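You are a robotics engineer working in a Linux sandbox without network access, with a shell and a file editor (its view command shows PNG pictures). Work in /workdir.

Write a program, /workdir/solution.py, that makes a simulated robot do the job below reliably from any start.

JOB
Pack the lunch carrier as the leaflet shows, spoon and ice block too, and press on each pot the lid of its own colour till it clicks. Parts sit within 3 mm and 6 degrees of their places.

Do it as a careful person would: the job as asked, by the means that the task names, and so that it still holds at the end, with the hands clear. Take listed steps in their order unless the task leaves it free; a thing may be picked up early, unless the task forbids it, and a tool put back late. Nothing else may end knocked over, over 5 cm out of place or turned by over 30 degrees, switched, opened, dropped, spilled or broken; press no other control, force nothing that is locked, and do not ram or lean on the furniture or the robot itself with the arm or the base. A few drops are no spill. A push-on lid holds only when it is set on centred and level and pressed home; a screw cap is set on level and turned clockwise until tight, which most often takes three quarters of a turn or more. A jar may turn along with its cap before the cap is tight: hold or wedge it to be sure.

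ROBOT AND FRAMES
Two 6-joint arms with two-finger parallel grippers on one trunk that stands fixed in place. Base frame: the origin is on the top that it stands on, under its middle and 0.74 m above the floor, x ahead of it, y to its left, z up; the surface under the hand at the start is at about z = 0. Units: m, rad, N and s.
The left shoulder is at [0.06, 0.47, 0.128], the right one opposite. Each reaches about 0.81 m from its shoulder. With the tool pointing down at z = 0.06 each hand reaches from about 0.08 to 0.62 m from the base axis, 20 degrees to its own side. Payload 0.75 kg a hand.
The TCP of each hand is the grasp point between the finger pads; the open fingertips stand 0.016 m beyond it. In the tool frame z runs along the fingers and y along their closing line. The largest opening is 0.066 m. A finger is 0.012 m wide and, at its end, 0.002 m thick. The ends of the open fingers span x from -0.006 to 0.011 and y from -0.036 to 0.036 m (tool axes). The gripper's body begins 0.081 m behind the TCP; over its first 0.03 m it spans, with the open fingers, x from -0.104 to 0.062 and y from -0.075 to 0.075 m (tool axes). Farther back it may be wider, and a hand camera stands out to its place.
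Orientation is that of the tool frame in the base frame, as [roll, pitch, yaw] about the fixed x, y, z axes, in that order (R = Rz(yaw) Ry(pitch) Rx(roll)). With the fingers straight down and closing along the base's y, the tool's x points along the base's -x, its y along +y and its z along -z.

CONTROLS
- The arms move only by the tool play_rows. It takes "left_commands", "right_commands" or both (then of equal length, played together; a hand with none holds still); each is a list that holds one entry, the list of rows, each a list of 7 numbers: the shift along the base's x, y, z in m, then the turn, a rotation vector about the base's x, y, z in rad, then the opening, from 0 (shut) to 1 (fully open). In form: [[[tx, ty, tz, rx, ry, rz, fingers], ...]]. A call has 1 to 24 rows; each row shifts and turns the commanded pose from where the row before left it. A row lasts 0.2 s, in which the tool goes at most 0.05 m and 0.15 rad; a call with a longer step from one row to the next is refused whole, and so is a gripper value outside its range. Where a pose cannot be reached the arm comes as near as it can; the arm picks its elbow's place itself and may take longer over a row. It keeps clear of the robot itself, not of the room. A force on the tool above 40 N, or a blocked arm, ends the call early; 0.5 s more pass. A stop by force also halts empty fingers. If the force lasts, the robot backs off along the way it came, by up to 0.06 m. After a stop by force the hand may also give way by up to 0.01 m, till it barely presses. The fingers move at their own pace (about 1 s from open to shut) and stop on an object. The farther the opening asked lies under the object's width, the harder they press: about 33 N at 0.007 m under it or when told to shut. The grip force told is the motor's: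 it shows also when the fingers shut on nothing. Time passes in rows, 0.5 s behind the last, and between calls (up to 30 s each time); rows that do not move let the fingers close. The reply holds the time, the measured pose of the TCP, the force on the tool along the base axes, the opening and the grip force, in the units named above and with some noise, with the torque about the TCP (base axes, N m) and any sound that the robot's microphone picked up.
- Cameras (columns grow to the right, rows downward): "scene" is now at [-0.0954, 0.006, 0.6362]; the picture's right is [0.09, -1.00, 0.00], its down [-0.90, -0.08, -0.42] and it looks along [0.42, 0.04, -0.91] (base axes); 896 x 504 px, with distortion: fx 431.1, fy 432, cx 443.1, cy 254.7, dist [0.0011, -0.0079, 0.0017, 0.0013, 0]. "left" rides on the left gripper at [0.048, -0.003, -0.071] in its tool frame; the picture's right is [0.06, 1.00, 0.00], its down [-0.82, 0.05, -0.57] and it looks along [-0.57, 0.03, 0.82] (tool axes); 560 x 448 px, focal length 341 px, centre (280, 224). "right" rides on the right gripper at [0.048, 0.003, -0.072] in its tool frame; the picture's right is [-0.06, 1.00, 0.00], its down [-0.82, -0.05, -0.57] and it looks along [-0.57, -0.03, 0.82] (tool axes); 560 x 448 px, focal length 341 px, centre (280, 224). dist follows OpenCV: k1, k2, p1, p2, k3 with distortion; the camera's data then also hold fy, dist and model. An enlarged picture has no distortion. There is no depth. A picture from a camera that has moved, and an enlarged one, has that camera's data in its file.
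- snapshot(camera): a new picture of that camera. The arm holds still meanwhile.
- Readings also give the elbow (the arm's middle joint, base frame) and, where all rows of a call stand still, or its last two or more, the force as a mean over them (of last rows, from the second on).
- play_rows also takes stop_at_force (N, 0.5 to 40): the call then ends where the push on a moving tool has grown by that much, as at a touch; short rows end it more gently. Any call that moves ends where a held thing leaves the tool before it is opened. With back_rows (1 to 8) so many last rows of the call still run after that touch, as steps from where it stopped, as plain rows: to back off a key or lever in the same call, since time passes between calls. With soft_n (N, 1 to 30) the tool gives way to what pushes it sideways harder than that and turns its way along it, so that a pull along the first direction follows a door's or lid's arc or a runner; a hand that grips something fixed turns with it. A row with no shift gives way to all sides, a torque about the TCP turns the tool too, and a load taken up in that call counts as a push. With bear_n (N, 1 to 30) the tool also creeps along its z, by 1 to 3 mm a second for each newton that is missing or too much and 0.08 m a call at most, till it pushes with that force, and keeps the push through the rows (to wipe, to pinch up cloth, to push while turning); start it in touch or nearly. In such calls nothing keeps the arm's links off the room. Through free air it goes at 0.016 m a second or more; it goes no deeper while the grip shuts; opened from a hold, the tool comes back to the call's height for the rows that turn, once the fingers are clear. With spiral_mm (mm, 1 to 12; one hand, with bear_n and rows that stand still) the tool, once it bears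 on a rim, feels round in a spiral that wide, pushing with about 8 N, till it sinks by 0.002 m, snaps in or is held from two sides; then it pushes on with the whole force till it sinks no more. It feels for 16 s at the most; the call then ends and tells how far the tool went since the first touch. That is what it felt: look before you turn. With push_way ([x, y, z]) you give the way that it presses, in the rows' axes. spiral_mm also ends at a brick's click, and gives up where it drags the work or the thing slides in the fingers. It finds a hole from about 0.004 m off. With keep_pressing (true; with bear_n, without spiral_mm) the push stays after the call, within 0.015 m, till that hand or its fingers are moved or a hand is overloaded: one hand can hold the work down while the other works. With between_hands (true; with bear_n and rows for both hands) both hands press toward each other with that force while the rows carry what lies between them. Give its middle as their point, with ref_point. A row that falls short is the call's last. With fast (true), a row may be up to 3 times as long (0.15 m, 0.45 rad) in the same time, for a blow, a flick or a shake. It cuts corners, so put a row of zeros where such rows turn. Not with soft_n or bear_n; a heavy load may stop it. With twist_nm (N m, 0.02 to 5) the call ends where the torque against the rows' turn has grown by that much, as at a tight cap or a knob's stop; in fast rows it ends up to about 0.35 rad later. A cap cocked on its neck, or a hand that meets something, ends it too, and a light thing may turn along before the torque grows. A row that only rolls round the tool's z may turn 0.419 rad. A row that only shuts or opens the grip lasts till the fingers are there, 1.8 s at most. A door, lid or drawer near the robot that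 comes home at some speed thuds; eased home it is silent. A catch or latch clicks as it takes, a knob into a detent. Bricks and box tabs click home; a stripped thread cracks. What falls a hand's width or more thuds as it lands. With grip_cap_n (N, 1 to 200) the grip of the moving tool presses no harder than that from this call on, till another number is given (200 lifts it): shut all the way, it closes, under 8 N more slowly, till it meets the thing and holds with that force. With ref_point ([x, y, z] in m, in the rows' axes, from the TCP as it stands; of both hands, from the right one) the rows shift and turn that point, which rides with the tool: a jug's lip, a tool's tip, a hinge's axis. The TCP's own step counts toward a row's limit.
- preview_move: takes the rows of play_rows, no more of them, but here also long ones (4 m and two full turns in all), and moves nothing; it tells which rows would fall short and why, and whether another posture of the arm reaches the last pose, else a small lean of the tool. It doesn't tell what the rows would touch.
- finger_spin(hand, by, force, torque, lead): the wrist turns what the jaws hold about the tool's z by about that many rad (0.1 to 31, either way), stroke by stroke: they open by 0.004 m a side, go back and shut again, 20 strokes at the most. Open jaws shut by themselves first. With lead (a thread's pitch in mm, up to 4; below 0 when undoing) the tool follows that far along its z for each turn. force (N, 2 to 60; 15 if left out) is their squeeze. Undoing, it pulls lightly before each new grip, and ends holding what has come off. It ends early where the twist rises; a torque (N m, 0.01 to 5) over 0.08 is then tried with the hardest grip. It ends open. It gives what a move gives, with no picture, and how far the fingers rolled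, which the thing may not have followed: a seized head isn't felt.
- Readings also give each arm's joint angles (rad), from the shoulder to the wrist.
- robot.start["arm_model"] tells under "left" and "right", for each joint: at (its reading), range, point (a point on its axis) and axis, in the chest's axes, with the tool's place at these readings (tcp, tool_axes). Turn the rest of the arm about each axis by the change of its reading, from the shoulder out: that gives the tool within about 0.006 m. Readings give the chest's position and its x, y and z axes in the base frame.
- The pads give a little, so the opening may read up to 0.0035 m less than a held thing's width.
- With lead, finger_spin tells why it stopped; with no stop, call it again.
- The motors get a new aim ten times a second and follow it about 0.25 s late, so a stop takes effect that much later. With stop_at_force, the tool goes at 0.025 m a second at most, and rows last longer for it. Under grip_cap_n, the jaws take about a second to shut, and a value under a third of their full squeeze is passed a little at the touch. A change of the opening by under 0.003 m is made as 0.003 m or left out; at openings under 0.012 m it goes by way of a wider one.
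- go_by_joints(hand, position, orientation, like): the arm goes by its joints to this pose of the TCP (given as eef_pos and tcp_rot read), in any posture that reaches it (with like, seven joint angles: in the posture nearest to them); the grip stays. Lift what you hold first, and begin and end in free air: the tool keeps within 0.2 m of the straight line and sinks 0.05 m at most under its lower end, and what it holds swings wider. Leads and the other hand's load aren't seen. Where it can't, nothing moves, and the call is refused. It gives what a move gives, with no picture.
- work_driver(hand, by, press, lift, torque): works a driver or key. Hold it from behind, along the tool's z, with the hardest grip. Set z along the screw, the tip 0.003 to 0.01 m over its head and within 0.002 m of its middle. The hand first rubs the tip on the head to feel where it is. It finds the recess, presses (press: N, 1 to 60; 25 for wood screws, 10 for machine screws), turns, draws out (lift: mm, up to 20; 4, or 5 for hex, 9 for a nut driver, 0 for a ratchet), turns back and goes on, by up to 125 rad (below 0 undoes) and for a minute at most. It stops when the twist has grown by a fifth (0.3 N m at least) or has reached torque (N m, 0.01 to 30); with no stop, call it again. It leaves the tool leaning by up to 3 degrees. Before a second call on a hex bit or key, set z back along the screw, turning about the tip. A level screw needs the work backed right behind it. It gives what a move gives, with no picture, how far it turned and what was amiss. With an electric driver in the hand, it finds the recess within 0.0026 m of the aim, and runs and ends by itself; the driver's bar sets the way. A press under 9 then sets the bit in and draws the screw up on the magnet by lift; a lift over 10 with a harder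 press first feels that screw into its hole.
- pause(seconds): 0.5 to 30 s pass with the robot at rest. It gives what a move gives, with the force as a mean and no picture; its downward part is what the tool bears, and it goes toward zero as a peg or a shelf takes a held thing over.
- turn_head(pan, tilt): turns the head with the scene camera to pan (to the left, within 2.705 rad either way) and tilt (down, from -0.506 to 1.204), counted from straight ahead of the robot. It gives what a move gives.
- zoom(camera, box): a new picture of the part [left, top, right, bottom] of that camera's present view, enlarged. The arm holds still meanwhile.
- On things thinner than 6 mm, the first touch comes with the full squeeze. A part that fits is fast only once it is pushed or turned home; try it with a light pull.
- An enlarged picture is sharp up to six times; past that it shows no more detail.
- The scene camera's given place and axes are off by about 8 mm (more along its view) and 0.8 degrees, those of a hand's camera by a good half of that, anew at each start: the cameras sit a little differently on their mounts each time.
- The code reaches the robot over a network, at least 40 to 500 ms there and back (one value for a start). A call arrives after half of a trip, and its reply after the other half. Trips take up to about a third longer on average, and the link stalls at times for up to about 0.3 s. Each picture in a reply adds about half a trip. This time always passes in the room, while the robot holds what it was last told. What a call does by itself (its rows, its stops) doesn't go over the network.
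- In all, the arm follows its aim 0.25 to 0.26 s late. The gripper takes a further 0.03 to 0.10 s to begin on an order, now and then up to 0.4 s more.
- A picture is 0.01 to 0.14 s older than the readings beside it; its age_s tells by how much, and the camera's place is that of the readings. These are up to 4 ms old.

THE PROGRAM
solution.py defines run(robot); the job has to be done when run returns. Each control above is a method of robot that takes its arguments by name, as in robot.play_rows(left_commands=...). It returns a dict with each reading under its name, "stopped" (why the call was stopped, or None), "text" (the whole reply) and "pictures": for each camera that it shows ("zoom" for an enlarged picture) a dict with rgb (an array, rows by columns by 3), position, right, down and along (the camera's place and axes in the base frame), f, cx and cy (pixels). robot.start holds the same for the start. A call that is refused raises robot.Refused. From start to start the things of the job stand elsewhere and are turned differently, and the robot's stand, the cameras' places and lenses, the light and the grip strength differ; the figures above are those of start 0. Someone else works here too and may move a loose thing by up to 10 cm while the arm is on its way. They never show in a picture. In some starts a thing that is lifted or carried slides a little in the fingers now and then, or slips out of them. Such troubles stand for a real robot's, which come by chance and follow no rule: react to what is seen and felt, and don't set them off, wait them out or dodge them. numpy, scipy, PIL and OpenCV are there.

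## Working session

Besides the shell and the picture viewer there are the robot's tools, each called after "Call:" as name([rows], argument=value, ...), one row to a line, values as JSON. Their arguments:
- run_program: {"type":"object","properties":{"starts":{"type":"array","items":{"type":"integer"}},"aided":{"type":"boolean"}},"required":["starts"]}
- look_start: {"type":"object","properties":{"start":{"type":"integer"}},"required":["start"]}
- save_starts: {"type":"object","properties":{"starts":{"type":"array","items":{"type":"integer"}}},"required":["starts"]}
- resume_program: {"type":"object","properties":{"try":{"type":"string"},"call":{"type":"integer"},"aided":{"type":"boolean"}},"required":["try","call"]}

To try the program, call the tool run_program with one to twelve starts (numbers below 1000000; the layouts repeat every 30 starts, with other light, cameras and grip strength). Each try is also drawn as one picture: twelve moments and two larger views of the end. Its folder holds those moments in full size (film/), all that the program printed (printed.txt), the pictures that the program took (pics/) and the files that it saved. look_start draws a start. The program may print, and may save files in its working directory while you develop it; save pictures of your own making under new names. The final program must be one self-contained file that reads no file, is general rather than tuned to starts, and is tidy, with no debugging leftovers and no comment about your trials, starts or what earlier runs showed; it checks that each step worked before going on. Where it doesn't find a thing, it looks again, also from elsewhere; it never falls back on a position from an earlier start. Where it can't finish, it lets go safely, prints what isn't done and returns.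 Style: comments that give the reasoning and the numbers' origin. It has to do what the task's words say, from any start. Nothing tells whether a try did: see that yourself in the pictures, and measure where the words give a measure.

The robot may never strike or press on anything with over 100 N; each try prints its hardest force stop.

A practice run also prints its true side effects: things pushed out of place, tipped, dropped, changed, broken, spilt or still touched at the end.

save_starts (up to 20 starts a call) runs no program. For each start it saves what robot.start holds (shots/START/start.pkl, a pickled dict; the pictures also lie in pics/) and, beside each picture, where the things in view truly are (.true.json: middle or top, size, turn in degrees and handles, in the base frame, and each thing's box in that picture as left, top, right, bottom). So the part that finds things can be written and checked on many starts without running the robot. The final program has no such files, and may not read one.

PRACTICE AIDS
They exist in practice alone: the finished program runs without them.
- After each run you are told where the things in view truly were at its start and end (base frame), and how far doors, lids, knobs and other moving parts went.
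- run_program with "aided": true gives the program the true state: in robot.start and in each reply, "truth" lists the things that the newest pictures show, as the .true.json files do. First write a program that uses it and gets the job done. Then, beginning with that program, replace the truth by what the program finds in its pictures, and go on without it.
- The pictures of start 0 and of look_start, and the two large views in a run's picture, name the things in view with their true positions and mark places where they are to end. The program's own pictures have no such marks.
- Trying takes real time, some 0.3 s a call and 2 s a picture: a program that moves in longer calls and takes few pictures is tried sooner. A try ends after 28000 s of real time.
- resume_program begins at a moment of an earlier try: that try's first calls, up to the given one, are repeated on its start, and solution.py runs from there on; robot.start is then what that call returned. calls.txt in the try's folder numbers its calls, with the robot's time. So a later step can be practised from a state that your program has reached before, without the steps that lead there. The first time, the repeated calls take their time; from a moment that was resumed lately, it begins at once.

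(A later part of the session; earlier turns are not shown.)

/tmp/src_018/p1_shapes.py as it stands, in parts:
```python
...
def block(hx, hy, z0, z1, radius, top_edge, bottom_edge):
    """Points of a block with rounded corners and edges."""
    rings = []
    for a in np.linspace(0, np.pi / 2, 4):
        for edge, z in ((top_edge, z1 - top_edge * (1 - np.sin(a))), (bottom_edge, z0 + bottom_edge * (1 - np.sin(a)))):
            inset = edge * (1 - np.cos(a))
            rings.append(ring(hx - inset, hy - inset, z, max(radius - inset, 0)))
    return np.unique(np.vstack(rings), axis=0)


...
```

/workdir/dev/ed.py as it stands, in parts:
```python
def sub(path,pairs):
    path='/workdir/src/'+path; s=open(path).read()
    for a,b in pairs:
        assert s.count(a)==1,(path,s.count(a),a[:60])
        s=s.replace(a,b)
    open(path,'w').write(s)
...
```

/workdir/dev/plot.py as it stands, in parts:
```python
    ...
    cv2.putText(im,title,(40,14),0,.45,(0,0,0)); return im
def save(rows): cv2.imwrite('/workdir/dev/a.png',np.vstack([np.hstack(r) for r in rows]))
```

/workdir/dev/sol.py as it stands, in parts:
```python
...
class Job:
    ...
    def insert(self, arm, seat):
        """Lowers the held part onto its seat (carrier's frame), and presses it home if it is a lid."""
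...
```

```bash
cd /workdir; cat src/p6_arm.py; sed -n 1,260p src/p7_job.py
```

```text
# ---------------------------------------------------------------- moving an arm

BRISK, STEADY, SLOW = 0.045, 0.012, 0.006      # lengths of a row


def trailing(hand, q):
    """By how much each joint trails its command, as measured in free air: a sag, which at the shoulder
    grows with the reach, and friction's play, which counts against the way the joint last turned."""
    reach = np.linalg.norm(forward(hand, q)[:2, 3] - shoulder(hand)[:2])
    return (np.array([0, 0.015 - 0.057 * reach, 0.011, 0, -0.023, 0]),
            np.array([0.0023, 0.004 + 0.017 * reach, 0.007, 0.0033, 0.0035, 0.003]))


class Arm:
    """Moves the tool to true poses: it undoes the learnt errors and leads each joint by what it trails."""

    def __init__(self, robot, hand, calibration):
        self.robot, self.hand, self.calibration = robot, hand, calibration
        self.slack = np.zeros(6)        # where in its play each joint is, from -1 to 1
        self.q, self.opening, self.snaps = None, FULL_OPENING, 0
        self.read(robot.start)
        # The camera's given place is a constant step away from where the tool's reading puts it.
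        camera = forward(hand, self.q) @ HAND_CAMERA[hand]
        self.picture_offset = robot.start['pictures'][hand]['position'] - camera[:3, 3]

    @property
    def tool(self):
        return self.calibration.true_tool(self.hand, self.q)

    def read(self, reply):
        roll, pitch, yaw = reply[self.hand + '_tcp_rot']
        self.note_reading(pose(rz(yaw) @ ry(pitch) @ rx(roll), reply[self.hand + '_eef_pos']))
        self.width, self.force = reply[self.hand + '_width'], np.array(reply[self.hand + '_contact_force'])
        self.snaps += any(word in reply.get('heard', '') for word in ('snap', 'click'))

    def note_reading(self, T):
        if self.q is not None:
            self.calibration.moved(self.hand, forward(self.hand, self.q), T)
        self.q = inverse(self.hand, T)

    def look(self):
        picture = dict(self.robot.snapshot(camera=self.hand)['pictures'][self.hand])
        picture['position'] = picture['position'] - self.picture_offset
        view = View(self.hand, picture, self.width)
        view.hide_fingers(self.calibration.mount(self.hand))
        before = self.q
        self.note_reading(view.read_pose @ inv(HAND_CAMERA[self.hand]))     # the joints creep on at rest
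        self.slack = np.clip(self.slack + (before - self.q) / trailing(self.hand, self.q)[1], -1, 1)
        return view

    def play(self, rows, **options):
        """Plays rows of shift and turn; tells why they were stopped, if they were."""
        for first in range(0, len(rows), 24):
            commands = [[*map(float, row), self.opening / FULL_OPENING] for row in rows[first:first + 24]]
            reply = self.robot.play_rows(**{self.hand + '_commands': [commands]}, **options)
            self.read(reply)
            if reply['stopped']:
                return reply['stopped']
        return None

    def command(self, q, slack):
        """The commanded pose under which the joints come to rest at q."""
        sag, play = trailing(self.hand, q)
        return forward(self.hand, q + sag + slack * play)

    def follow(self, way, step, **options):
        """Goes through these poses in rows no longer than step."""
        start, q, slack, rows = self.q, self.q, self.slack, []
        command = self.command(q, slack)
        for T in way:
            ahead = self.calibration.joints_for(self.hand, T)
            slack = slack + (np.sign(ahead - q) - slack) * np.minimum(1, np.abs(ahead - q) / 0.003)
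            q = ahead
            for following in straight(command, self.command(q, slack), step):
                rows.append(np.r_[following[:3, 3] - command[:3, 3], rotvec(following[:3, :3] @ command[:3, :3].T)])
                command = following
        stopped = self.play(rows + [np.zeros(6)], **options)
        if stopped:
            # A stop takes the command back along its way, mostly downward, to where the tool has got.
            command, (sag, play) = self.command(self.q, slack), trailing(self.hand, self.q)
            command[2, 3] = forward(self.hand, self.q)[2, 3]
            slack = (inverse(self.hand, command) - self.q - sag) / play
        elif len(way) <= 2:
            slack = slack + (self.q - start) / 0.002      # over a short way no joint turns back
        self.slack = np.clip(slack, -1, 1)
        dev('move', self.hand, q - self.q, self.miss(way[-1]), len(rows), stopped, self.force)  #DEV
        return stopped

    def go(self, way, step=BRISK):
        """As follow, through free air."""
        stopped = self.follow(way, step)
        if stopped or np.linalg.norm(self.miss(way[-1])[:3]) > 0.04:
            raise Trouble(stopped or f'the {self.hand} arm fell short')

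    def go_straight(self, goal, step):
        self.go(straight(self.tool, goal, 0.02), step)

    def feel(self, goal, force):
        """Goes slowly toward a pose till the push grows by this force."""
        self.follow(straight(self.tool, goal, 0.02), SLOW, stop_at_force=force)

    def lower(self, goal, force):
        """Feels its way down. Friction can feign a touch, so only a harder push that gets nowhere is one."""
        for extra in (0, 0, 3, 6, 6):
            before = self.tool[2, 3]
            self.feel(goal, force + extra)
            if self.miss(goal)[2] > -0.004 or (extra == 6 and before - self.tool[2, 3] < 0.001):
                break

    def seek(self):
        """From a touch on a rim, feels round for the hole and sinks into it."""
        self.play([np.zeros(6)], bear_n=8, spiral_mm=5, push_way=[0, 0, -1])
        self.slack = np.zeros(6)

    def miss(self, goal):
        """Shift and turn, in base axes, that the tool still lacks."""
        tool = self.tool
        return np.r_[goal[:3, 3] - tool[:3, 3], rotvec(goal[:3, :3] @ tool[:3, :3].T)]

    def settle(self, goal, within):
        """Creeps down to a pose till it is within so much sideways. Each correction also sinks a
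        little, so that the shoulder, which has the most play, need not turn back."""
        self.go_straight(raised(goal, 0.006), SLOW)
        for _ in range(6):
            miss = self.miss(goal)
            if np.hypot(*miss[:2]) < within and abs(miss[2]) < 0.004 and np.linalg.norm(miss[3:]) < 0.02:
                break
            self.go_straight(raised(goal, np.clip(-miss[2] - 0.002, -0.001, 0.003)), SLOW)

    def set_opening(self, opening):
        self.opening = opening
        self.play([np.zeros(6)] * 2)


# ---------------------------------------------------------------- the job

LID_RISE = 0.0347       # a lid that is home has its underside this far over that of its pot
MOST_TROUBLES = 7       # with one part, before it is given up
HEAD_TILT = 1.07        # shows the whole top and the leaflet's lower half
ON_THE_TOP = spread([0.004, 0.004, 0.0004], [0.004, 0.004, 0.08])       # doubt about a part that stands there
PERCHED = spread([0.005, 0.005, 0.01], 0.15)       # and about one that has fallen onto something
IN_THE_FINGERS = spread([0.003, 0.0005, 0.003], [0.01, 0.04, 0.012])   # tool axes: the pads leave x, z and pitch free


class Part:
    """pose: where it lies loose, if known. seated: its pose in the carrier's frame, once packed."""

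    def __init__(self, kind, colour, well=None):
        self.kind, self.colour, self.well = kind, colour, well
        self.shape, self.pose, self.seated = SHAPES[kind], None, None
        self.handled = self.clicked = self.done = False
        self.troubles = 0

    def __str__(self):
        return f'{self.colour} {self.kind}'


class Job:
    def __init__(self, robot):
        self.robot, self.calibration = robot, Calibration()
        self.arms = {hand: Arm(robot, hand, self.calibration) for hand in SIDE}
        self.calibrated, self.leaflet, self.carrier_known = set(), None, False
        self.parts, self.shunned = [], []
        self.held = self.grasp = self.in_hand = None      # the part in the fingers; its pose in the tool frame

    # ------------------------------------------------------------ what is where

    def pose_of(self, part):
        return part.pose if part.seated is None else self.calibration.carrier() @ part.seated

    def solids(self, parts):
        return [solid for part in parts if part is not self.held and self.pose_of(part) is not None
                for solid in placed(self.pose_of(part), part.shape.solids)]

    def obstacles(self, but=None):
        solids = self.solids(part for part in self.parts if part is not but)
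        if self.carrier_known:
            solids += placed(self.calibration.carrier(), carrier_shape().solids)
        if self.leaflet is not None:
            solids += placed(self.leaflet, LEAFLET.solids)
        return Obstacles(solids, self.shunned)

    def blockers(self, view, parts):
        """The solids of these parts and of the held one, in the camera's frame."""
        solids = placed(inv(self.calibration.camera(view)), self.solids(parts))
        if self.held and view.camera != 'scene':
            solids += placed(inv(self.calibration.mount(view.camera)) @ self.in_hand, self.held.shape.solids)
        return solids

    def pot_of(self, lid):
        return next(part for part in self.parts if part.kind == 'pot' and part.colour == lid.colour)

    def seat(self, part):
        """Where a part belongs, in the carrier's frame. A pot has play, so a lid can centre it."""
        if part.kind == 'spoon':
            return SPOON_SEAT
        return flat(*WELLS[part.well], 0, PLATE_TOP + (LID_RISE if part.kind == 'lid' else 0))

    def apart(self, view, part):
        """The view without the other part of the same colour, whose edges would mislead."""
        twins = [other for other in self.parts if other.colour == part.colour and other is not part]
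        return view.without(placed(inv(self.calibration.camera(view)), self.solids(twins)))

    # ------------------------------------------------------------ seeing

    def scene_view(self):
        return View('scene', self.robot.snapshot(camera='scene')['pictures']['scene'])

    def enlarged(self, view, points):
        pixels = view.pixels(apply(inv(self.calibration.camera(view)), points))
        half = np.maximum(np.ptp(pixels, axis=0) / 2 + 12, view.size / 12)
        half = np.minimum((half / view.size).max(), 0.5) * view.size
        middle = np.clip((pixels.min(axis=0) + pixels.max(axis=0)) / 2, half, view.size - half)
        frame = [int(round(v)) for v in np.r_[middle - half, middle + half]]
        return View('scene', self.robot.zoom(camera='scene', box=frame)['pictures']['zoom'])

    def carrier_members(self):
        """Only its own edges count: what is packed has too much play to tell where it is."""
        return [Member(carrier_shape([part.well for part in self.parts if part.seated is not None]))]

    def carrier_in(self, view):
        return lambda x: inv(self.calibration.camera(view, x)) @ self.calibration.carrier(x)

    def see_carrier(self, view):
        """Learns from a view of the carrier, and tells how many points of its edges were found."""
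        relation = self.carrier_in(view)
        self.calibration.loosen_carrier(0.0003)
        members, blockers = self.carrier_members(), self.blockers(view, self.parts)
        expected, doubt = self.calibration.expect(relation)
        found = best_fit(view, members, expected, doubt, blockers, 8)
        if found.share < 0.8:
            # It is light and may have been nudged. To believe that takes a clearly better fit.
            nudged = best_fit(view, members, expected, doubt + spread([0.005, 0.005, 0], [0, 0, 0.033]), blockers, 16)
            if nudged.count * nudged.share > max(45, 1.3 * found.count * found.share):
                found = nudged
                self.calibration.loosen_carrier(0.005)
        dev('fit', 'carrier', view, members, found, blockers, expected)  #DEV
        if found.share < 0.5 or found.count < 30:
            return 0
        self.calibration.learn(relation, found)
        return found.count

    def find_carrier(self, view):
        yaws = np.arange(0, np.pi, np.pi / 24)
        k, (x, y, _) = rectangle_search(view, self.calibration.camera(view), [flat(0, 0, yaw, PLATE_TOP) for yaw in yaws],
                                        (0.125, 0.102), (0.016, 0.016, 0.016))
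        before = yaw_of(self.calibration.carrier())

        def merit(yaw):
            """Only the wells tell which way round it is; once they are filled, memory must."""
            if any(part.seated is not None for part in self.parts):
                return np.cos(yaw - before)
            self.calibration.reset_carrier(flat(x, y, yaw), 0.008)
            return best_fit(view, self.carrier_members(), *self.calibration.expect(self.carrier_in(view)), tries=4).count
        self.calibration.reset_carrier(flat(x, y, max(yaws[k], yaws[k] + np.pi, key=merit)), 0.008)
        return self.see_carrier(view)

    def find_leaflet(self, view):
        """The leaflet faces the robot within some degrees. Its lowest 0.1 m stands out against the wood."""
        camera = self.calibration.camera(view)
        yaws = np.radians(np.arange(-114, -65, 3))
        k, (x, y, _) = rectangle_search(view, camera, [flat(0, 0, yaw) @ BOARD @ flat(0, 0.05) for yaw in yaws],
                                        (0.21, 0.05), (0.014, 0.014, 0))
        found = fit(view, [Member(LEAFLET)], inv(camera) @ flat(x, y, yaws[k]), spread([0.01, 0.01, 0.002], [0.004, 0.004, 0.04]))
        dev('fit', 'leaflet', view, [Member(LEAFLET)], found, [], inv(camera) @ flat(x, y, yaws[k]))  #DEV
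        T = camera @ found.pose
        return flat(T[0, 3], T[1, 3], yaw_of(T)) if found.share > 0.35 else None

    def read_leaflet(self, view):
        """The colours of the five wells, read off the leaflet's view from above; None if unclear."""
        board = self.leaflet @ BOARD
        view = self.enlarged(view, apply(board, ring(0.06, 0.045, 0, 0, *np.mean([PLAN[2], PLAN[3]], axis=0))))
        patch_points = np.array([[x, y, 0] for x, y in product(np.linspace(-0.009, 0.009, 5), repeat=2)])
        shifts = np.array([[x, y, 0] for x, y in product(np.arange(-0.02, 0.021, 0.002), repeat=2)])
        points = shifts[:, None, None] + np.c_[PLAN, np.zeros(5)][:, None] + patch_points
        pixels = view.pixels(apply(inv(self.calibration.camera(view)) @ board, points))
        levels = np.stack([view.sample(pixels, np.minimum(tint(view.rgb, colour), 0.8)).mean(axis=2) for colour in POT_COLOURS], axis=2)
        best = levels[levels.max(axis=2).sum(axis=1).argmax()]
        colours = [POT_COLOURS[k] for k in best.argmax(axis=1)]
        dev('say', 'plan', colours, best.max(axis=1).round(2), np.sort(best, axis=1)[:, -2].round(2))  #DEV
        return colours if len(set(colours)) == 5 and best.max(axis=1).min() > 0.2 else None

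    def spot_upright(self, view, part):
        """The pose in which an upright part best explains a patch of its colour, if well enough."""
        camera = self.calibration.camera(view)
        twins = [self.pose_of(other) for other in self.parts if other.colour == part.colour and other.seated is not None]
        guesses = [guess_pose(view, camera, part.kind, blob) for blob in blobs(view, part.colour)]
        for score, T in sorted(guesses, key=lambda guess: -guess[0]):
            if score > (0.72 if part.colour in POT_COLOURS else 0.55) and all(np.linalg.norm((T - twin)[:2, 3]) > 0.045 for twin in twins):
                return T @ flat(0, 0, np.pi) if part.kind == 'spoon' and bowl_shows(view, inv(camera) @ T) < 0 else T
        return None

    def spot_fallen(self, view, part, before):
        """A part's pose, however it lies, from enlarged views of where it was and of its colour's patches."""
        camera = self.calibration.camera(view)
        places = [view.on_plane(camera, middle_of(blob), 0.02) for blob in blobs(view, part.colour)]
        places = [place for place in places if on_table(*place[:2])]
        if before is not None:
            places = sorted(places, key=lambda place: np.linalg.norm(place - before[:3, 3])) + [before[:3, 3]]
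        best = 0.0, None
        for place in places[:6]:
            if best[0] < 120:
                best = max(best, self.search(self.enlarged(view, place + ring(0.07, 0.07, 0)), part), key=lambda option: option[0])
        return best[1]

    def search(self, view, part):
        """Merit and pose of the best fit of a part to any patch of its colour, on the top or on other things."""
        camera, obstacles, options = self.calibration.camera(view), self.obstacles(part), [(0.0, None)]
        blockers = self.blockers(view, [other for other in self.parts if other is not part])
        # Only the ice block is so slim that it could be upset without having been in the fingers.
        rests = RESTS[part.kind] if part.handled or part.kind == 'ice block' else (0,)
        for blob in sorted(blobs(view, part.colour), key=cv2.contourArea)[-4:]:
            pixel = middle_of(blob)
            place = view.on_plane(camera, pixel, 0.03)
            floors = (0, PLATE_TOP, RIM_TOP, 0.05) if obstacles.distance(place[None]) < 0.045 else (0,)
            for floor in floors if on_table(*place[:2]) else ():
                doubt = PERCHED if floor else ON_THE_TOP + spread(0.001, 0.005)
                merit, T = locate(self.apart(view, part), camera, part.kind, part.colour, rests, pixel, floor, doubt, blockers)
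                if merit and floor:
                    options.append((0.8 * merit, T))      # the freer fit has it easier
                elif merit and obstacles.distance(apply(T, CORNERS[part.kind])) > -0.003:
                    options.append((merit, T))
        dev('say', 'search', str(part), [(round(m), round(np.degrees(lean_of(T))), T[:3, 3].round(3)) for m, T in options[1:]])  #DEV
        return max(options, key=lambda option: option[0])

    def survey(self):
        """Finds the carrier, the leaflet and all loose parts, with the arms out of the way. What is
        not found is sought again with the head turned and the arms elsewhere."""
        sought = None
        for pan, tilt, stand in ((0, HEAD_TILT, 0), (0, 0.95, 1), (0.5, 1.1, 1), (-0.5, 1.1, 1), (0, 1.2, 2)):
            for arm in self.arms.values():
                self.park(arm, stand)
            self.robot.turn_head(pan=pan, tilt=tilt)
            view = self.scene_view()
            if sought is None or not self.carrier_known:
                self.carrier_known = bool((self.carrier_known and self.see_carrier(view)) or self.find_carrier(view))
            if not self.parts:
                self.leaflet = self.find_leaflet(view)
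                colours = self.leaflet is not None and self.read_leaflet(view)
                if not colours:
                    continue
                # The leaflet's order: back row of pots, front row, their lids likewise, spoon and ice.
                self.parts = [Part(kind, colour, well) for kind in ('pot', 'lid') for well, colour in enumerate(colours)]
                self.parts += [Part('spoon', 'pink'), Part('ice block', 'blue', ICE_WELL)]
            if sought is None:
                sought = [part for part in self.parts if part.seated is None and part is not self.held]
                places = {part: part.pose for part in sought}
            for part in sought:
                part.pose = None if part.handled else self.spot_upright(view, part)
            for part in sought:
                if part.pose is None:
                    part.pose = self.spot_fallen(view, part, places[part])
            sought = [part for part in sought if part.pose is None]
            dev('say', 'survey', pan, self.carrier_known, [str(part) for part in sought])  #DEV
            if self.carrier_known and not sought:
                break
        if not (self.carrier_known and self.parts):
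            raise Trouble('the carrier or the leaflet was not found')

    def see_fingers(self, view):
        """The fingers' outlines tell how the camera truly sits on the gripper."""
        def relation(x):
            return inv(self.calibration.mount(view.camera, x))
        members = [Member(finger_shape(view.width))]
        found = best_fit(view, members, *self.calibration.expect(relation), tries=8)
        dev('fit', 'fingers', view, members, found, [], relation(self.calibration.x))  #DEV
        if found.share > 0.55:
            self.calibration.learn(relation, found)
        return found.share > 0.55

    def see_loose(self, view, part):
        """Measures a loose part in a hand's view, where it was or wherever and however else it shows."""
        blockers = self.blockers(view, [other for other in self.parts if other is not part])

        def measure(guess):
            frame = resting(part.kind, guess)[0]
            members, under = [Member(part.shape, part.colour, inv(frame))], guess @ frame
            level = under[2, 3] < 0.006 and lean_of(under) < 0.08

            def relation(x):
                return inv(self.calibration.camera(view, x)) @ (flat(*under[:2, 3], yaw_of(under)) if level else under)
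            expected, doubt = self.calibration.expect(relation)
            found = best_fit(self.apart(view, part), members, expected, doubt + (ON_THE_TOP if level else PERCHED), blockers, 6, 0.9)
            dev('fit', str(part), view, members, found, blockers, expected)  #DEV
            camera = self.calibration.camera(view)
            return merit_of(view, camera, part.kind, camera @ found.pose @ inv(frame), found), found, frame, level and relation
        merit, found, frame, relation = measure(part.pose)
        if found.share < 0.8 or part.handled:
            better, guess = self.search(view, part)
            if better > 1.15 * merit:
                merit, found, frame, relation = measure(guess)
        if not merit:
            raise Trouble(f'the {part} is not where it was')
        if relation:
```

```bash
cd /workdir; sed -n 261,640p src/p7_job.py
```

```text
            self.calibration.learn(relation, found, ON_THE_TOP)
        under = self.calibration.camera(view) @ found.pose
        T = (flat(*under[:2, 3], yaw_of(under), under[2, 3]) if relation else under) @ inv(frame)
        # Of the poses that look alike, the nearest to the old. The spoon's bowl may be out of view.
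        alike = [T @ flat(0, 0, yaw) for yaw in np.linspace(0, 2 * np.pi, max(SYMMETRY[part.kind], 2), endpoint=False)]
        part.pose = max(alike, key=lambda T: np.trace(inv(part.pose) @ T))

    def see_held(self, view):
        """Measures how the held part sits in the fingers, as it may have slid; tells whether it is seen."""
        part, mount = self.held, self.calibration.mount(view.camera)
        to_part = np.eye(6)
        to_part[:3, :3] = to_part[3:, 3:] = self.in_hand[:3, :3].T
        to_part[:3, 3:] = self.in_hand[:3, :3].T @ np.cross(np.eye(3), self.in_hand[:3, 3] - (0.003, 0, 0.01)).T
        members, before, doubt = [Member(part.shape, part.colour)], inv(mount) @ self.in_hand, to_part @ IN_THE_FINGERS @ to_part.T
        found = fit(view, members, before, doubt * 0.03)
        for widen, enough in ((1, 0.9), (9, 0.7)):
            if found.share < enough:
                slid = best_fit(self.apart(view, part), members, before, doubt * widen, (), 12, 0.92)
                slid = fit(view, members, slid.pose, doubt * 0.03)
                found = slid if slid.count > 1.08 * found.count else found
        dev('fit', 'held ' + str(part), view, members, found, [], before)  #DEV
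        if found.share < 0.55 or found.count < 30:
            return False
        self.in_hand = mount @ found.pose
        return True

    def see_packed(self, view, part, seat):
        """A part's pose in the carrier's frame, measured near its seat; None if it is not seen there."""
        carrier = inv(self.calibration.camera(view)) @ self.calibration.carrier()
        others = [other for other in self.parts if other is not part and not (part.kind == 'lid' and other.colour == part.colour)]
        blockers = self.blockers(view, others) + placed(carrier, carrier_shape().solids[1:])
        members = [Member(part.shape, part.colour)]
        found = best_fit(self.apart(view, part), members, carrier @ seat, spread(0.002, 0.04), blockers, 4, 0.7)
        dev('fit', 'packed ' + str(part), view, members, found, blockers, carrier @ seat)  #DEV
        return inv(carrier) @ found.pose if found.share > 0.55 and found.count > 30 else None

    # ------------------------------------------------------------ moving

    def lowest(self, tool):
        """Height of the fingertips, or of what they hold, with the tool at this pose."""
        points = [FINGERTIP] if not self.held else apply(self.in_hand, CORNERS[self.held.kind])
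        return apply(tool, points)[:, 2].min()

    def rise(self, arm):
        """Straight up, till the fingers and what they hold are over everything on the top."""
        for _ in range(3):
            lacking = CARRY_HEIGHT - self.lowest(arm.tool)
            if lacking > 0.005:
                arm.go_straight(raised(arm.tool, lacking), STEADY)

    def travel(self, arm, goal):
        """Up, round to over the goal and down to it."""
        self.rise(arm)
        load = apply(self.in_hand, CORNERS[self.held.kind]) if self.held else None
        lacking = max(0, CARRY_HEIGHT - self.lowest(goal))
        arm.go(sweep(self.calibration, arm.hand, arm.tool, raised(goal, lacking), self.obstacles(), max(arm.width, arm.opening), load))
        if lacking > 0.008:
            arm.go_straight(goal, STEADY)

    def park(self, arm, stand=0):
        """Beside the work, where the arm hides least from the head."""
        x, y, z = ((0.33, 0.5, 0.25), (0.16, 0.76, 0.25), (0.3, 0.3, 0.3))[stand]
        side = SIDE[arm.hand]
        goal = tool_pose((x, side * y, z), np.arctan2(side * (y - 0.47), x - 0.06))
        if np.linalg.norm(arm.miss(goal)[:3]) > 0.04:
            self.travel(arm, goal)

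    def take_over(self, hand):
        """Clears the way for one arm, and before its first use lets it learn its errors."""
        arm = self.arms[hand]
        for other in self.arms.values():
            if other is not arm:
                self.park(other)
        if hand not in self.calibrated:
            self.calibrate(arm)
            self.calibrated.add(hand)
        return arm

    def calibrate(self, arm):
        """Views of the carrier from three sides and heights set the joints' errors apart."""
        foot, good, fingers = shoulder(arm.hand)[:2], 0, False
        arm.opening = FULL_OPENING
        for turn, height in ((0, 0.2), (1.2, 0.16), (-1.2, 0.12), (0, 0.15), (0.6, 0.2)):
            middle = self.calibration.carrier()[:2, 3]
            heading = np.arctan2(*(middle - foot)[::-1]) + turn
            out = middle - 0.07 * np.array([np.cos(heading), np.sin(heading)]) - foot
            spot = foot + out * min(1, 0.49 / np.linalg.norm(out))
            self.travel(arm, tool_pose((*spot, height), np.arctan2(*(middle - spot)[::-1])))
            view = arm.look()
            fingers = self.see_fingers(view) or fingers
            good += self.see_carrier(view) > 100
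            if fingers and good >= 3:
                return
        raise Trouble(f'the {arm.hand} camera does not make out the carrier')

    # ------------------------------------------------------------ picking and placing

    def pick(self, arm, part, grasp):
        planned = part.pose
        arm.opening = opening_for(grasp.width)
        self.travel(arm, look_pose(part.pose @ grasp.tool, part.kind, part.pose))
        # It is measured from afar, and again from just over it in case someone has moved it since.
        for look in range(4):
            before = part.pose
            self.see_loose(arm.look(), part)
            change = untwist(inv(planned) @ part.pose)
            if np.linalg.norm(change[:3]) > 0.035 or np.linalg.norm(change[3:]) > 0.35:
                raise Amiss(f'the {part} has moved')
            if look and np.linalg.norm((part.pose - before)[:3, 3]) < 0.003:
                break
            arm.settle(backed_off(part.pose @ grasp.tool, part.kind, part.pose, 0.008), 0.002)
        goal, part.handled = part.pose @ grasp.tool, True
        arm.lower(goal, 10)
        if arm.miss(goal)[2] < -0.005:
            raise Trouble(f'the fingers met something at the {part}')
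        for _ in range(3):
            miss = arm.miss(goal)
            if abs(miss[2]) > (0.0018 if GRIP_HEIGHT[part.kind] < 0.01 else 0.004) or np.hypot(*miss[:2]) > 0.0025:
                arm.feel(goal, 12)
        arm.set_opening(0)
        if not self.gripping(arm, grasp):
            raise Trouble(f'the fingers did not shut on the {part}')
        # The pads centre the part and turn it square to them.
        self.held, self.grasp, self.in_hand = part, grasp, inv(grasp.tool)
        self.in_hand[[0, 2], 3] = (inv(arm.tool) @ part.pose)[[0, 2], 3]
        dev('say', 'picked', str(part), arm.width, (arm.miss(goal) * 1e3).round(1))  #DEV
        self.rise(arm)

    def gripping(self, arm, grasp):
        """The pads give, so the opening reads up to 3.5 mm less than the width between them."""
        return -0.0045 < arm.width - grasp.width < 0.003

    def check_grip(self, arm):
        if not self.gripping(arm, self.grasp):
            raise Trouble(f'the {self.held} slipped out of the fingers')

    def measure_held(self, arm):
        self.check_grip(arm)
        view = arm.look()
        if not self.see_held(view):
            raise Trouble(f'the {self.held} is not seen in the fingers')
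        return view

    def release(self, arm):
        """Opens and draws the fingers back along themselves, to where the camera has the part in view."""
        part, self.held = self.held, None
        part.pose = arm.tool @ self.in_hand
        arm.set_opening(opening_for(self.grasp.width))
        tool = arm.tool
        arm.go(straight(tool, backed_off(tool, part.kind, part.pose, 0.01), 0.01) + [look_pose(tool, part.kind, part.pose)], STEADY)

    def set_down(self, arm, spot):
        part = self.held
        self.travel(arm, raised(spot, CARRY_HEIGHT) @ inv(self.in_hand))
        self.check_grip(arm)
        self.see_held(arm.look())
        arm.go_straight(raised(spot, 0.025) @ inv(self.in_hand), STEADY)
        arm.lower(raised(spot, -0.003) @ inv(self.in_hand), 7)
        self.release(arm)
        part.pose = spot
        self.see_loose(arm.look(), part)

    def vantage(self, arm, view):
        """The pose nearby from which the camera best sees the carrier past what the fingers hold."""
        mount, obstacles, carrier = self.calibration.mount(arm.hand), self.obstacles(), self.calibration.carrier()
        around, held = self.solids(self.parts), placed(inv(mount) @ self.in_hand, self.held.shape.solids)

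        def merit(offset):
            tool = pose(p=rz(heading_of(arm.tool)) @ offset) @ arm.tool
            back, q = inv(tool @ mount), self.calibration.joints_for(arm.hand, tool)
            normals = visible_outline(view, self.carrier_members(), back @ carrier, placed(back, around) + held)[1]
            # Edges must run both ways to fix a place.
            return (np.log(1 + min(np.linalg.eigvalsh(normals.T @ normals)[0], 80)) - 8 * np.linalg.norm(offset) -
                    0.3 * (strain(q) + crowding(arm.hand, q, tool, arm.width, obstacles)))
        offset = max(product((-0.1, -0.06, -0.03, 0, 0.04), (-0.06, -0.03, 0, 0.03, 0.06), (0, 0.03)), key=merit)
        return pose(p=rz(heading_of(arm.tool)) @ offset) @ arm.tool

    def insert(self, arm, seat):
        """Lowers the held part onto its seat (carrier's frame), and presses it home if it is a lid."""
        part, snaps = self.held, arm.snaps
        entry = {'spoon': 0.027, 'lid': PLATE_TOP + 0.044}.get(part.kind, RIM_TOP) - seat[2, 3]

        def goal(height):
            return self.calibration.carrier() @ raised(seat, height) @ inv(self.in_hand)

        def is_in():
            """A lid rests 2 mm high till it is pressed. Anything much higher sits on a rim."""
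            dev('say', 'down', (arm.miss(goal(0)) * 1e3).round(1), arm.force)  #DEV
            return arm.miss(goal(0))[2] > -0.004 or (part.kind == 'lid' and arm.snaps > snaps)

        for attempt in range(4):
            self.travel(arm, goal(CARRY_HEIGHT + 0.003 - seat[2, 3]))
            view = self.measure_held(arm)
            if self.see_carrier(view) < 120:
                self.travel(arm, self.vantage(arm, view))
                if not self.see_carrier(self.measure_held(arm)):
                    raise Trouble('the carrier is not where it was')
                self.travel(arm, goal(CARRY_HEIGHT + 0.003 - seat[2, 3]))
            arm.go_straight(goal(entry + 0.02), STEADY)
            self.see_carrier(self.measure_held(arm))
            arm.settle(goal(entry + 0.005), 0.001)
            dev('say', 'hover', (arm.miss(goal(entry + 0.005)) * 1e3).round(1))  #DEV
            arm.lower(goal(-0.003), 8)
            # Feeling round for the hole can drag the light carrier, so a fresh aim comes first.
            if attempt and part.kind != 'spoon' and not is_in():
                arm.seek()
            if is_in():
                break
        else:
            raise Trouble(f'the {part} does not go in')
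        if part.kind == 'lid':
            part.clicked = part.clicked or arm.snaps > snaps or self.press(arm)
        self.release(arm)
        self.check_packed(arm, part)

    def check_packed(self, arm, part):
        view, seat = arm.look(), self.seat(part)
        self.see_carrier(view)
        seen = self.see_packed(view, part, seat)
        dev('say', 'packed', str(part), None if seen is None else (untwist(inv(seat) @ seen) * 1e3).round(1))  #DEV
        if seen is None or not sits_well(part.kind, seat, seen):
            part.done, part.seated, part.pose = False, None, self.calibration.carrier() @ (seat if seen is None else seen)
            raise (Trouble if seen is None else Amiss)(f'the {part} does not sit in its place')
        part.done, part.seated, part.pose = part.kind != 'lid' or part.clicked, seat, None

    def press(self, arm):
        """Pushes down, some 4 N more each time, till the lid snaps; tells whether it did. The arm
        yields like a spring, the softer the farther it reaches out."""
        reach = np.linalg.norm(arm.tool[:2, 3] - shoulder(arm.hand)[:2])
        step, snaps, top, pushed = np.array([0, 0, -0.0105 * reach ** 2, 0, 0, 0]), arm.snaps, arm.tool[2, 3], 0
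        while arm.snaps == snaps and pushed < 16 and arm.force[2] < 35 and top - arm.tool[2, 3] < 0.008:
            pushed = 0 if arm.play([step / 2, step / 2, 0 * step]) else pushed + 1
            dev('say', 'press', round((top - arm.tool[2, 3]) * 1e3, 1), arm.force, arm.width, arm.snaps - snaps)  #DEV
            if not pushed:
                break
        if pushed:
            arm.play([-step * pushed / 3] * 3)
        return arm.snaps > snaps

    def review(self, part):
        """Checks a packed part from close by. A lid that has not clicked is pressed with the shut fingertips."""
        T = self.pose_of(part)
        options = grasp_options(self.calibration, part.kind, T, self.obstacles(part))
        if not options:
            raise Trouble(f'no arm reaches the {part}')
        grasp = min(options.values(), key=lambda option: option[0])[1]
        arm, outlook = self.take_over(grasp.hand), look_pose(T @ grasp.tool, part.kind, T)
        arm.opening = FULL_OPENING
        self.travel(arm, outlook)
        self.check_packed(arm, part)
        if part.done:
            return
        T, snaps = self.pose_of(part), arm.snaps
        touch = raised(T @ grasp.tool, heights('lid', T).max() - apply(T @ grasp.tool, FINGERTIP)[2])
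        arm.set_opening(0)
        arm.settle(raised(touch, 0.008), 0.003)
        arm.lower(raised(touch, -0.003), 8)
        part.clicked = arm.snaps > snaps or self.press(arm)
        arm.go_straight(outlook, STEADY)
        arm.set_opening(FULL_OPENING)
        self.check_packed(arm, part)
        if not part.done:
            part.seated, part.pose = None, self.pose_of(part)       # to be taken off and set on anew
            raise Amiss(f'the {part} did not click')

    def audit(self):
        """Looks over what is packed with the head's camera. What seems amiss is due for a review."""
        covered = [self.pot_of(part) for part in self.parts if part.kind == 'lid' and part.seated is not None]
        packed = [part for part in self.parts if part.done and part not in covered]
        if not packed:
            return
        for arm in self.arms.values():
            self.park(arm)
        self.robot.turn_head(pan=0, tilt=HEAD_TILT)
        view = self.enlarged(self.scene_view(), apply(self.calibration.carrier(), ring(0.14, 0.12, 0.03)))
        if not self.see_carrier(view):
            raise Trouble('the carrier is not where it was')
        for part in packed:
            seen = self.see_packed(view, part, part.seated)
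            dev('say', 'audit', str(part), None if seen is None else (untwist(inv(part.seated) @ seen) * 1e3).round(1))  #DEV
            part.done = seen is not None and sits_well(part.kind, part.seated, seen)

    def pack(self, part):
        """One pick and place: to the part's seat, or to a spot from where it can get there."""
        carrier = self.calibration.carrier()
        move = plan_move(self.calibration, part.kind, part.pose, carrier @ self.seat(part), self.obstacles(part))
        dev('say', 'MOVE', str(part), move.grasp.hand, round(move.cost, 2), round(np.degrees(np.arcsin(move.grasp.tool[2, 0]))), move.target[:3, 3].round(3))  #DEV
        arm, place = self.take_over(move.grasp.hand), part.pose
        try:
            self.pick(arm, part, move.grasp)
            place = move.target
            if heights(part.kind, move.target).min() > 0.005:
                self.insert(arm, inv(carrier) @ move.target)
            else:
                self.set_down(arm, move.target)
        except Trouble:
            self.shunned.append(place @ move.grasp.tool)
            raise

    def recover(self):
        """Gets the hands clear, finds everything anew and puts down what is still held."""
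        if self.held and not self.gripping(self.arms[self.grasp.hand], self.grasp):
            self.held.pose, self.held = flat(*self.arms[self.grasp.hand].tool[:2, 3]), None
        for arm in self.arms.values():
            if arm.opening == 0 and not self.held:
                arm.set_opening(opening_for(arm.width))
        try:
            self.survey()
        finally:
            if self.held:
                arm, kind = self.arms[self.grasp.hand], self.held.kind
                attitude = inv(resting(kind, arm.tool @ self.in_hand)[0])
                move = put_aside(self.calibration, kind, self.grasp._replace(tool=inv(self.in_hand)), attitude, self.obstacles())
                self.set_down(arm, move.target)

    def next_part(self):
        for part in self.parts:
            if not part.done and part.troubles < MOST_TROUBLES and (part.kind != 'lid' or self.pot_of(part).done):
                return part
        return None

    def do(self):
        """Takes the parts in turn. What is packed is looked over before each new kind of part, and at the end."""
        astray, audited, troubles = True, 'pot', 0
        for _ in range(100):
            part = None
            try:
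                if astray:
                    self.recover()
                astray, part = False, self.next_part()
                due = part and part.kind
                dev('mark', str(part))  #DEV
                if part and part.seated is not None:
                    self.review(part)
                elif due != audited:
                    self.audit()
                    audited = due
                elif part is None:
                    break
                elif part.pose is None:
                    raise Trouble(f'the {part} was not found')
                else:
                    self.pack(part)
            except (Trouble, self.robot.Refused) as trouble:
                print(trouble)
                dev('say', 'TROUBLE', trouble)  #DEV
                astray, troubles = not isinstance(trouble, Amiss), troubles + 1
                if part:
                    part.troubles += 1
                dev('mark', 'trouble')  #DEV
                if troubles > 4 * MOST_TROUBLES and not self.held:
                    break
        try:
            for arm in self.arms.values():
                self.park(arm)
        except (Trouble, self.robot.Refused) as trouble:
            print(trouble)
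        missing = [str(part) for part in self.parts if not part.done] if self.parts else ['everything']
        print('Not done: ' + ', '.join(missing) if missing else 'The carrier is packed.')


def sits_well(kind, seat, T):
    """The task allows 3 mm and 6 degrees. The spoon can lie anywhere along its cradles; a part that
    is down in a well cannot be that far off, so there the limit only leaves room for the measurement."""
    error = untwist(inv(seat) @ T)
    return np.hypot(*error[:2]) < (0.0025 if kind == 'spoon' else 0.004) and abs(error[2]) < 0.0045 and np.linalg.norm(error[3:]) < 0.1


def run(robot):
    Job(robot).do()
```

```bash
cd /workdir; cp -r src /tmp/src_020; for f in src/p*.py; do awk -v f=$f 'length($0)>120 && $0 !~ /#DEV/ {print f":"NR": "length($0)}' $f; done; cat dev/devtail.py; cat dev/ed.py; cat dev/rep.py
```

```text
src/p1_shapes.py:49: 125
src/p1_shapes.py:85: 121
src/p1_shapes.py:132: 123
src/p2_vision.py:22: 124
src/p2_vision.py:54: 127
src/p2_vision.py:66: 127
src/p2_vision.py:182: 129
src/p4_find.py:16: 134
src/p4_find.py:157: 128
src/p4_find.py:158: 125
src/p4_find.py:164: 123
src/p5_plan.py:56: 121
src/p5_plan.py:57: 128
src/p5_plan.py:111: 135
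src/p5_plan.py:123: 127
src/p5_plan.py:163: 133
src/p5_plan.py:226: 125
src/p7_job.py:111: 122
src/p7_job.py:120: 121
src/p7_job.py:130: 130
src/p7_job.py:143: 136
src/p7_job.py:152: 121
src/p7_job.py:155: 139
src/p7_job.py:169: 131
src/p7_job.py:184: 127
src/p7_job.py:209: 121
src/p7_job.py:249: 133
src/p7_job.py:252: 127
src/p7_job.py:274: 131
src/p7_job.py:290: 130
src/p7_job.py:316: 135
src/p7_job.py:410: 132
src/p7_job.py:482: 122
src/p7_job.py:573: 129
src/p7_job.py:626: 135
import pickle as _pk, time as _tm, traceback as _tb, copy as _cp
_LOG=[]; _N=[0]; _TXT=open('dev.txt','w'); _PIC=[0]; _JOB=[None]; _TRUTH={}
np.set_printoptions(suppress=True,linewidth=200)
def _state():
    j=_JOB[0]
    if j is None or not hasattr(j,'parts'): return None
    s={k:v for k,v in j.__dict__.items() if k not in ('robot','arms','calibration','parts','held','grasp')}
    s['grasp']=tuple(j.grasp) if j.grasp else None; s['held']=j.parts.index(j.held) if j.held else None
    s['parts']=[{k:v for k,v in p.__dict__.items() if k!='shape'} for p in j.parts]; s['x'],s['P']=j.calibration.x,j.calibration.P
    s['arms']={h:{k:v for k,v in a.__dict__.items() if k not in ('robot','calibration')} for h,a in j.arms.items()}
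    return _cp.deepcopy(s)
def dev(kind,*a):
    if kind=='say': _TXT.write(f'[{_N[0]}] '+' '.join(str(x) for x in a)+'\n')
    elif kind=='mark': _LOG.append(('mark',_N[0],a[0],_state()))
    elif kind=='move':
        h,dq,miss,n,st,F=a; _LOG.append(('move',_N[0],)+a)
        _TXT.write(f'[{_N[0]}]   mv {h[0]} n{n} dq {np.round(dq*1e3).astype(int)} miss {np.round(miss[:3]*1e3,1)} {np.round(miss[3:]*1e3).astype(int)} F {F} {"STOP" if st else ""}\n')
    elif kind=='fit':
        name,v,mem,f,bl,exp=a; e=untwist(inv(exp)@f.pose)
        P=visible_outline(v,mem,f.pose,list(bl))[0] if f.count else np.zeros((0,3))
        _LOG.append(('fit',_N[0],name,v.pic,v.pixels(apply(f.pose,P)).astype(np.float32),f.share,f.count,f.pose,exp))
        _TXT.write(f'[{_N[0]}]   fit {name} pic{v.pic} {f.share:.2f} n{f.count} d {np.round(e[:3]*1e3,1) if f.count else ""} {np.round(e[3:]*1e3).astype(int) if f.count else ""}\n')
    _TXT.flush()
_View=View.__init__
def _vi(self,*a,**k):
    _View(self,*a,**k); self.pic=_PIC[0]
    _LOG.append(('view',_N[0],self.pic,self.camera,{x:y for x,y in a[1].items() if x!='rgb'},self.width,_state()))
View.__init__=_vi
_Job=Job.__init__
def _ji(self,*a): _Job(self,*a); _JOB[0]=self
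Job.__init__=_ji
def restore(j,s):
    s=_cp.deepcopy(s); j.calibration.x,j.calibration.P=s.pop('x'),s.pop('P'); j.parts=[]
    for d in s.pop('parts'):
        p=Part(d['kind'],d['colour'],d['well']); p.__dict__.update(d); j.parts.append(p)
    h=s.pop('held'); j.held=None if h is None else j.parts[h]; g=s.pop('grasp'); j.grasp=Grasp(*g) if g else None
    for h,d in s.pop('arms').items(): j.arms[h].__dict__.update(d)
    j.__dict__.update(s); return j
class _Robot:
    def __init__(s,r): s.r=r; s.start=r.start; s.Refused=r.Refused; _LOG.append(('start',0,s.strip(r.start)))
    def strip(s,r):
        r=dict(r); r['pictures']={k:{a:b for a,b in v.items() if a!='rgb'} for k,v in r.get('pictures',{}).items()}
        T=r.get('truth') or []
        for t in (T['things'] if isinstance(T,dict) else T):
            now=np.r_[np.array(t['centre'])*1e3,t.get('yaw',0),t.get('tilt',0)]; old=_TRUTH.get(t['name'])
            if old is not None and np.abs(now-old).max()>.9: _TXT.write(f'[{_N[0]}]   TRUE {t["name"]} {np.round(now).astype(int)}\n')
            _TRUTH[t['name']]=now
        r.pop('truth',None) if not T else None
        return r
    def __getattr__(s,name):
        def f(**k):
            _N[0]+=1; r=getattr(s.r,name)(**k); _PIC[0]+=len(r.get('pictures',{})); _LOG.append(('call',_N[0],name,k,s.strip(r)))
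            for l in r['text'].splitlines():
                if not l.startswith(('left','right','clock','chest','head','stops so','truth')) and name=='play_rows': _TXT.write(f'[{_N[0]}]   TEXT {l[:260].replace("; the commanded pose now lies on the row","#").split("#")[0]}\n')
            return r
        return f
_run=run
def run(robot):
    t=_tm.time(); c=_tm.process_time()
    try: _run(_Robot(robot))
    except Exception:
        _TXT.write(_tb.format_exc()); print(_tb.format_exc()[-600:])
    finally:
        _pk.dump(_LOG,open('log.pkl','wb')); _TXT.close(); print('real',round(_tm.time()-t),'cpu',round(_tm.process_time()-c),'pics',_PIC[0])
def sub(path,pairs):
    path='/workdir/src/'+path; s=open(path).read()
    for a,b in pairs:
        assert s.count(a)==1,(path,s.count(a),a[:60])
        s=s.replace(a,b)
    open(path,'w').write(s)
def between(path,a,b,new):
    path='/workdir/src/'+path; s=open(path).read(); i=s.index(a); j=s.index(b,i) if b else len(s); open(path,'w').write(s[:i]+new+s[j:])
"""short report of runs: troubles, outcome by the logged truth, notable events"""
import sys,glob,pickle,re,numpy as np
NAME={'orange':'carrot pot','green':'pea pot','purple':'plum pot','yellow':'mango pot','red':'beetroot pot'}
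def things(r):
    T=r.get('truth') or []
    return T['things'] if isinstance(T,dict) else T
for d in sorted(glob.glob('/workdir/runs/'+sys.argv[1]+'*'),key=lambda s:int(s.split('start')[-1])):
    txt=open(d+'/dev.txt').read().splitlines(); print('==',d.split('/')[-1],txt[-1].split()[0],'moves',sum('MOVE' in l for l in txt),'downs',sum('] hover' in l for l in txt),'seeks',sum('since the first' in l for l in txt),'snaps',sum('heard: snap' in l for l in txt))
    for l in txt:
        if 'TROUBLE' in l or 'Error' in l or ('heard' in l and 'snap' not in l) or ('TEXT' in l and not re.search('as much as was asked|snap|first touch|sank and bears',l)): print('  ',l[:170])
```

```bash
cd /workdir; cat > /tmp/tidy.py <<'EOF'
import sys; sys.path.insert(0,'/workdir/dev')
from ed import *
sub('p1_shapes.py',[
("""        for edge, z in ((top_edge, z1 - top_edge * (1 - np.sin(a))), (bottom_edge, z0 + bottom_edge * (1 - np.sin(a)))):
""","""        away = 1 - np.sin(a)
        for edge, z in ((top_edge, z1 - top_edge * away), (bottom_edge, z0 + bottom_edge * away)):
""")
] if False else [])
EOF
sed -n '49p;85p;132p' src/p1_shapes.py; sed -n '22p;54p;66p;182p' src/p2_vision.py
```

```text
                Outline(ring(0.0243, 0.0243, mouth, 0.0062), 'colour', lambda X, eye: through(X, eye, food - 0.003, 0.0234))]
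    cradles = [box(0.004, 0.012, PLATE_TOP, 0.027, -0.012, -0.083), box(0.0113, 0.012, PLATE_TOP, 0.027, 0.0593, -0.083)]
                [Box(BOARD @ flat(0, 0.15, 0, -0.005), np.array([0.21, 0.15, 0.005])), box(0.21, 0.085, 0, 0.02, 0, 0.11)])
        self.hidden = cv2.dilate(cv2.morphologyEx(robot.astype(np.uint8), cv2.MORPH_OPEN, np.ones((5, 5))), np.ones((9, 9)))
        values = cv2.remap(self.rgb if image is None else image, grid, None, cv2.INTER_LINEAR, borderMode=cv2.BORDER_REPLICATE)
    return hsv[..., 1] * hsv[..., 2] / (hsv[..., 2] + 12) * np.clip(3 - 2 * np.abs(wrap(hsv[..., 0] - hue, 360)) / width, 0, 1)
        reach = int(np.clip(2 * np.sqrt(((J @ doubt) * J).sum(axis=1).mean()), 4, 45) if reach is None else max(3, reach * 0.65))
```

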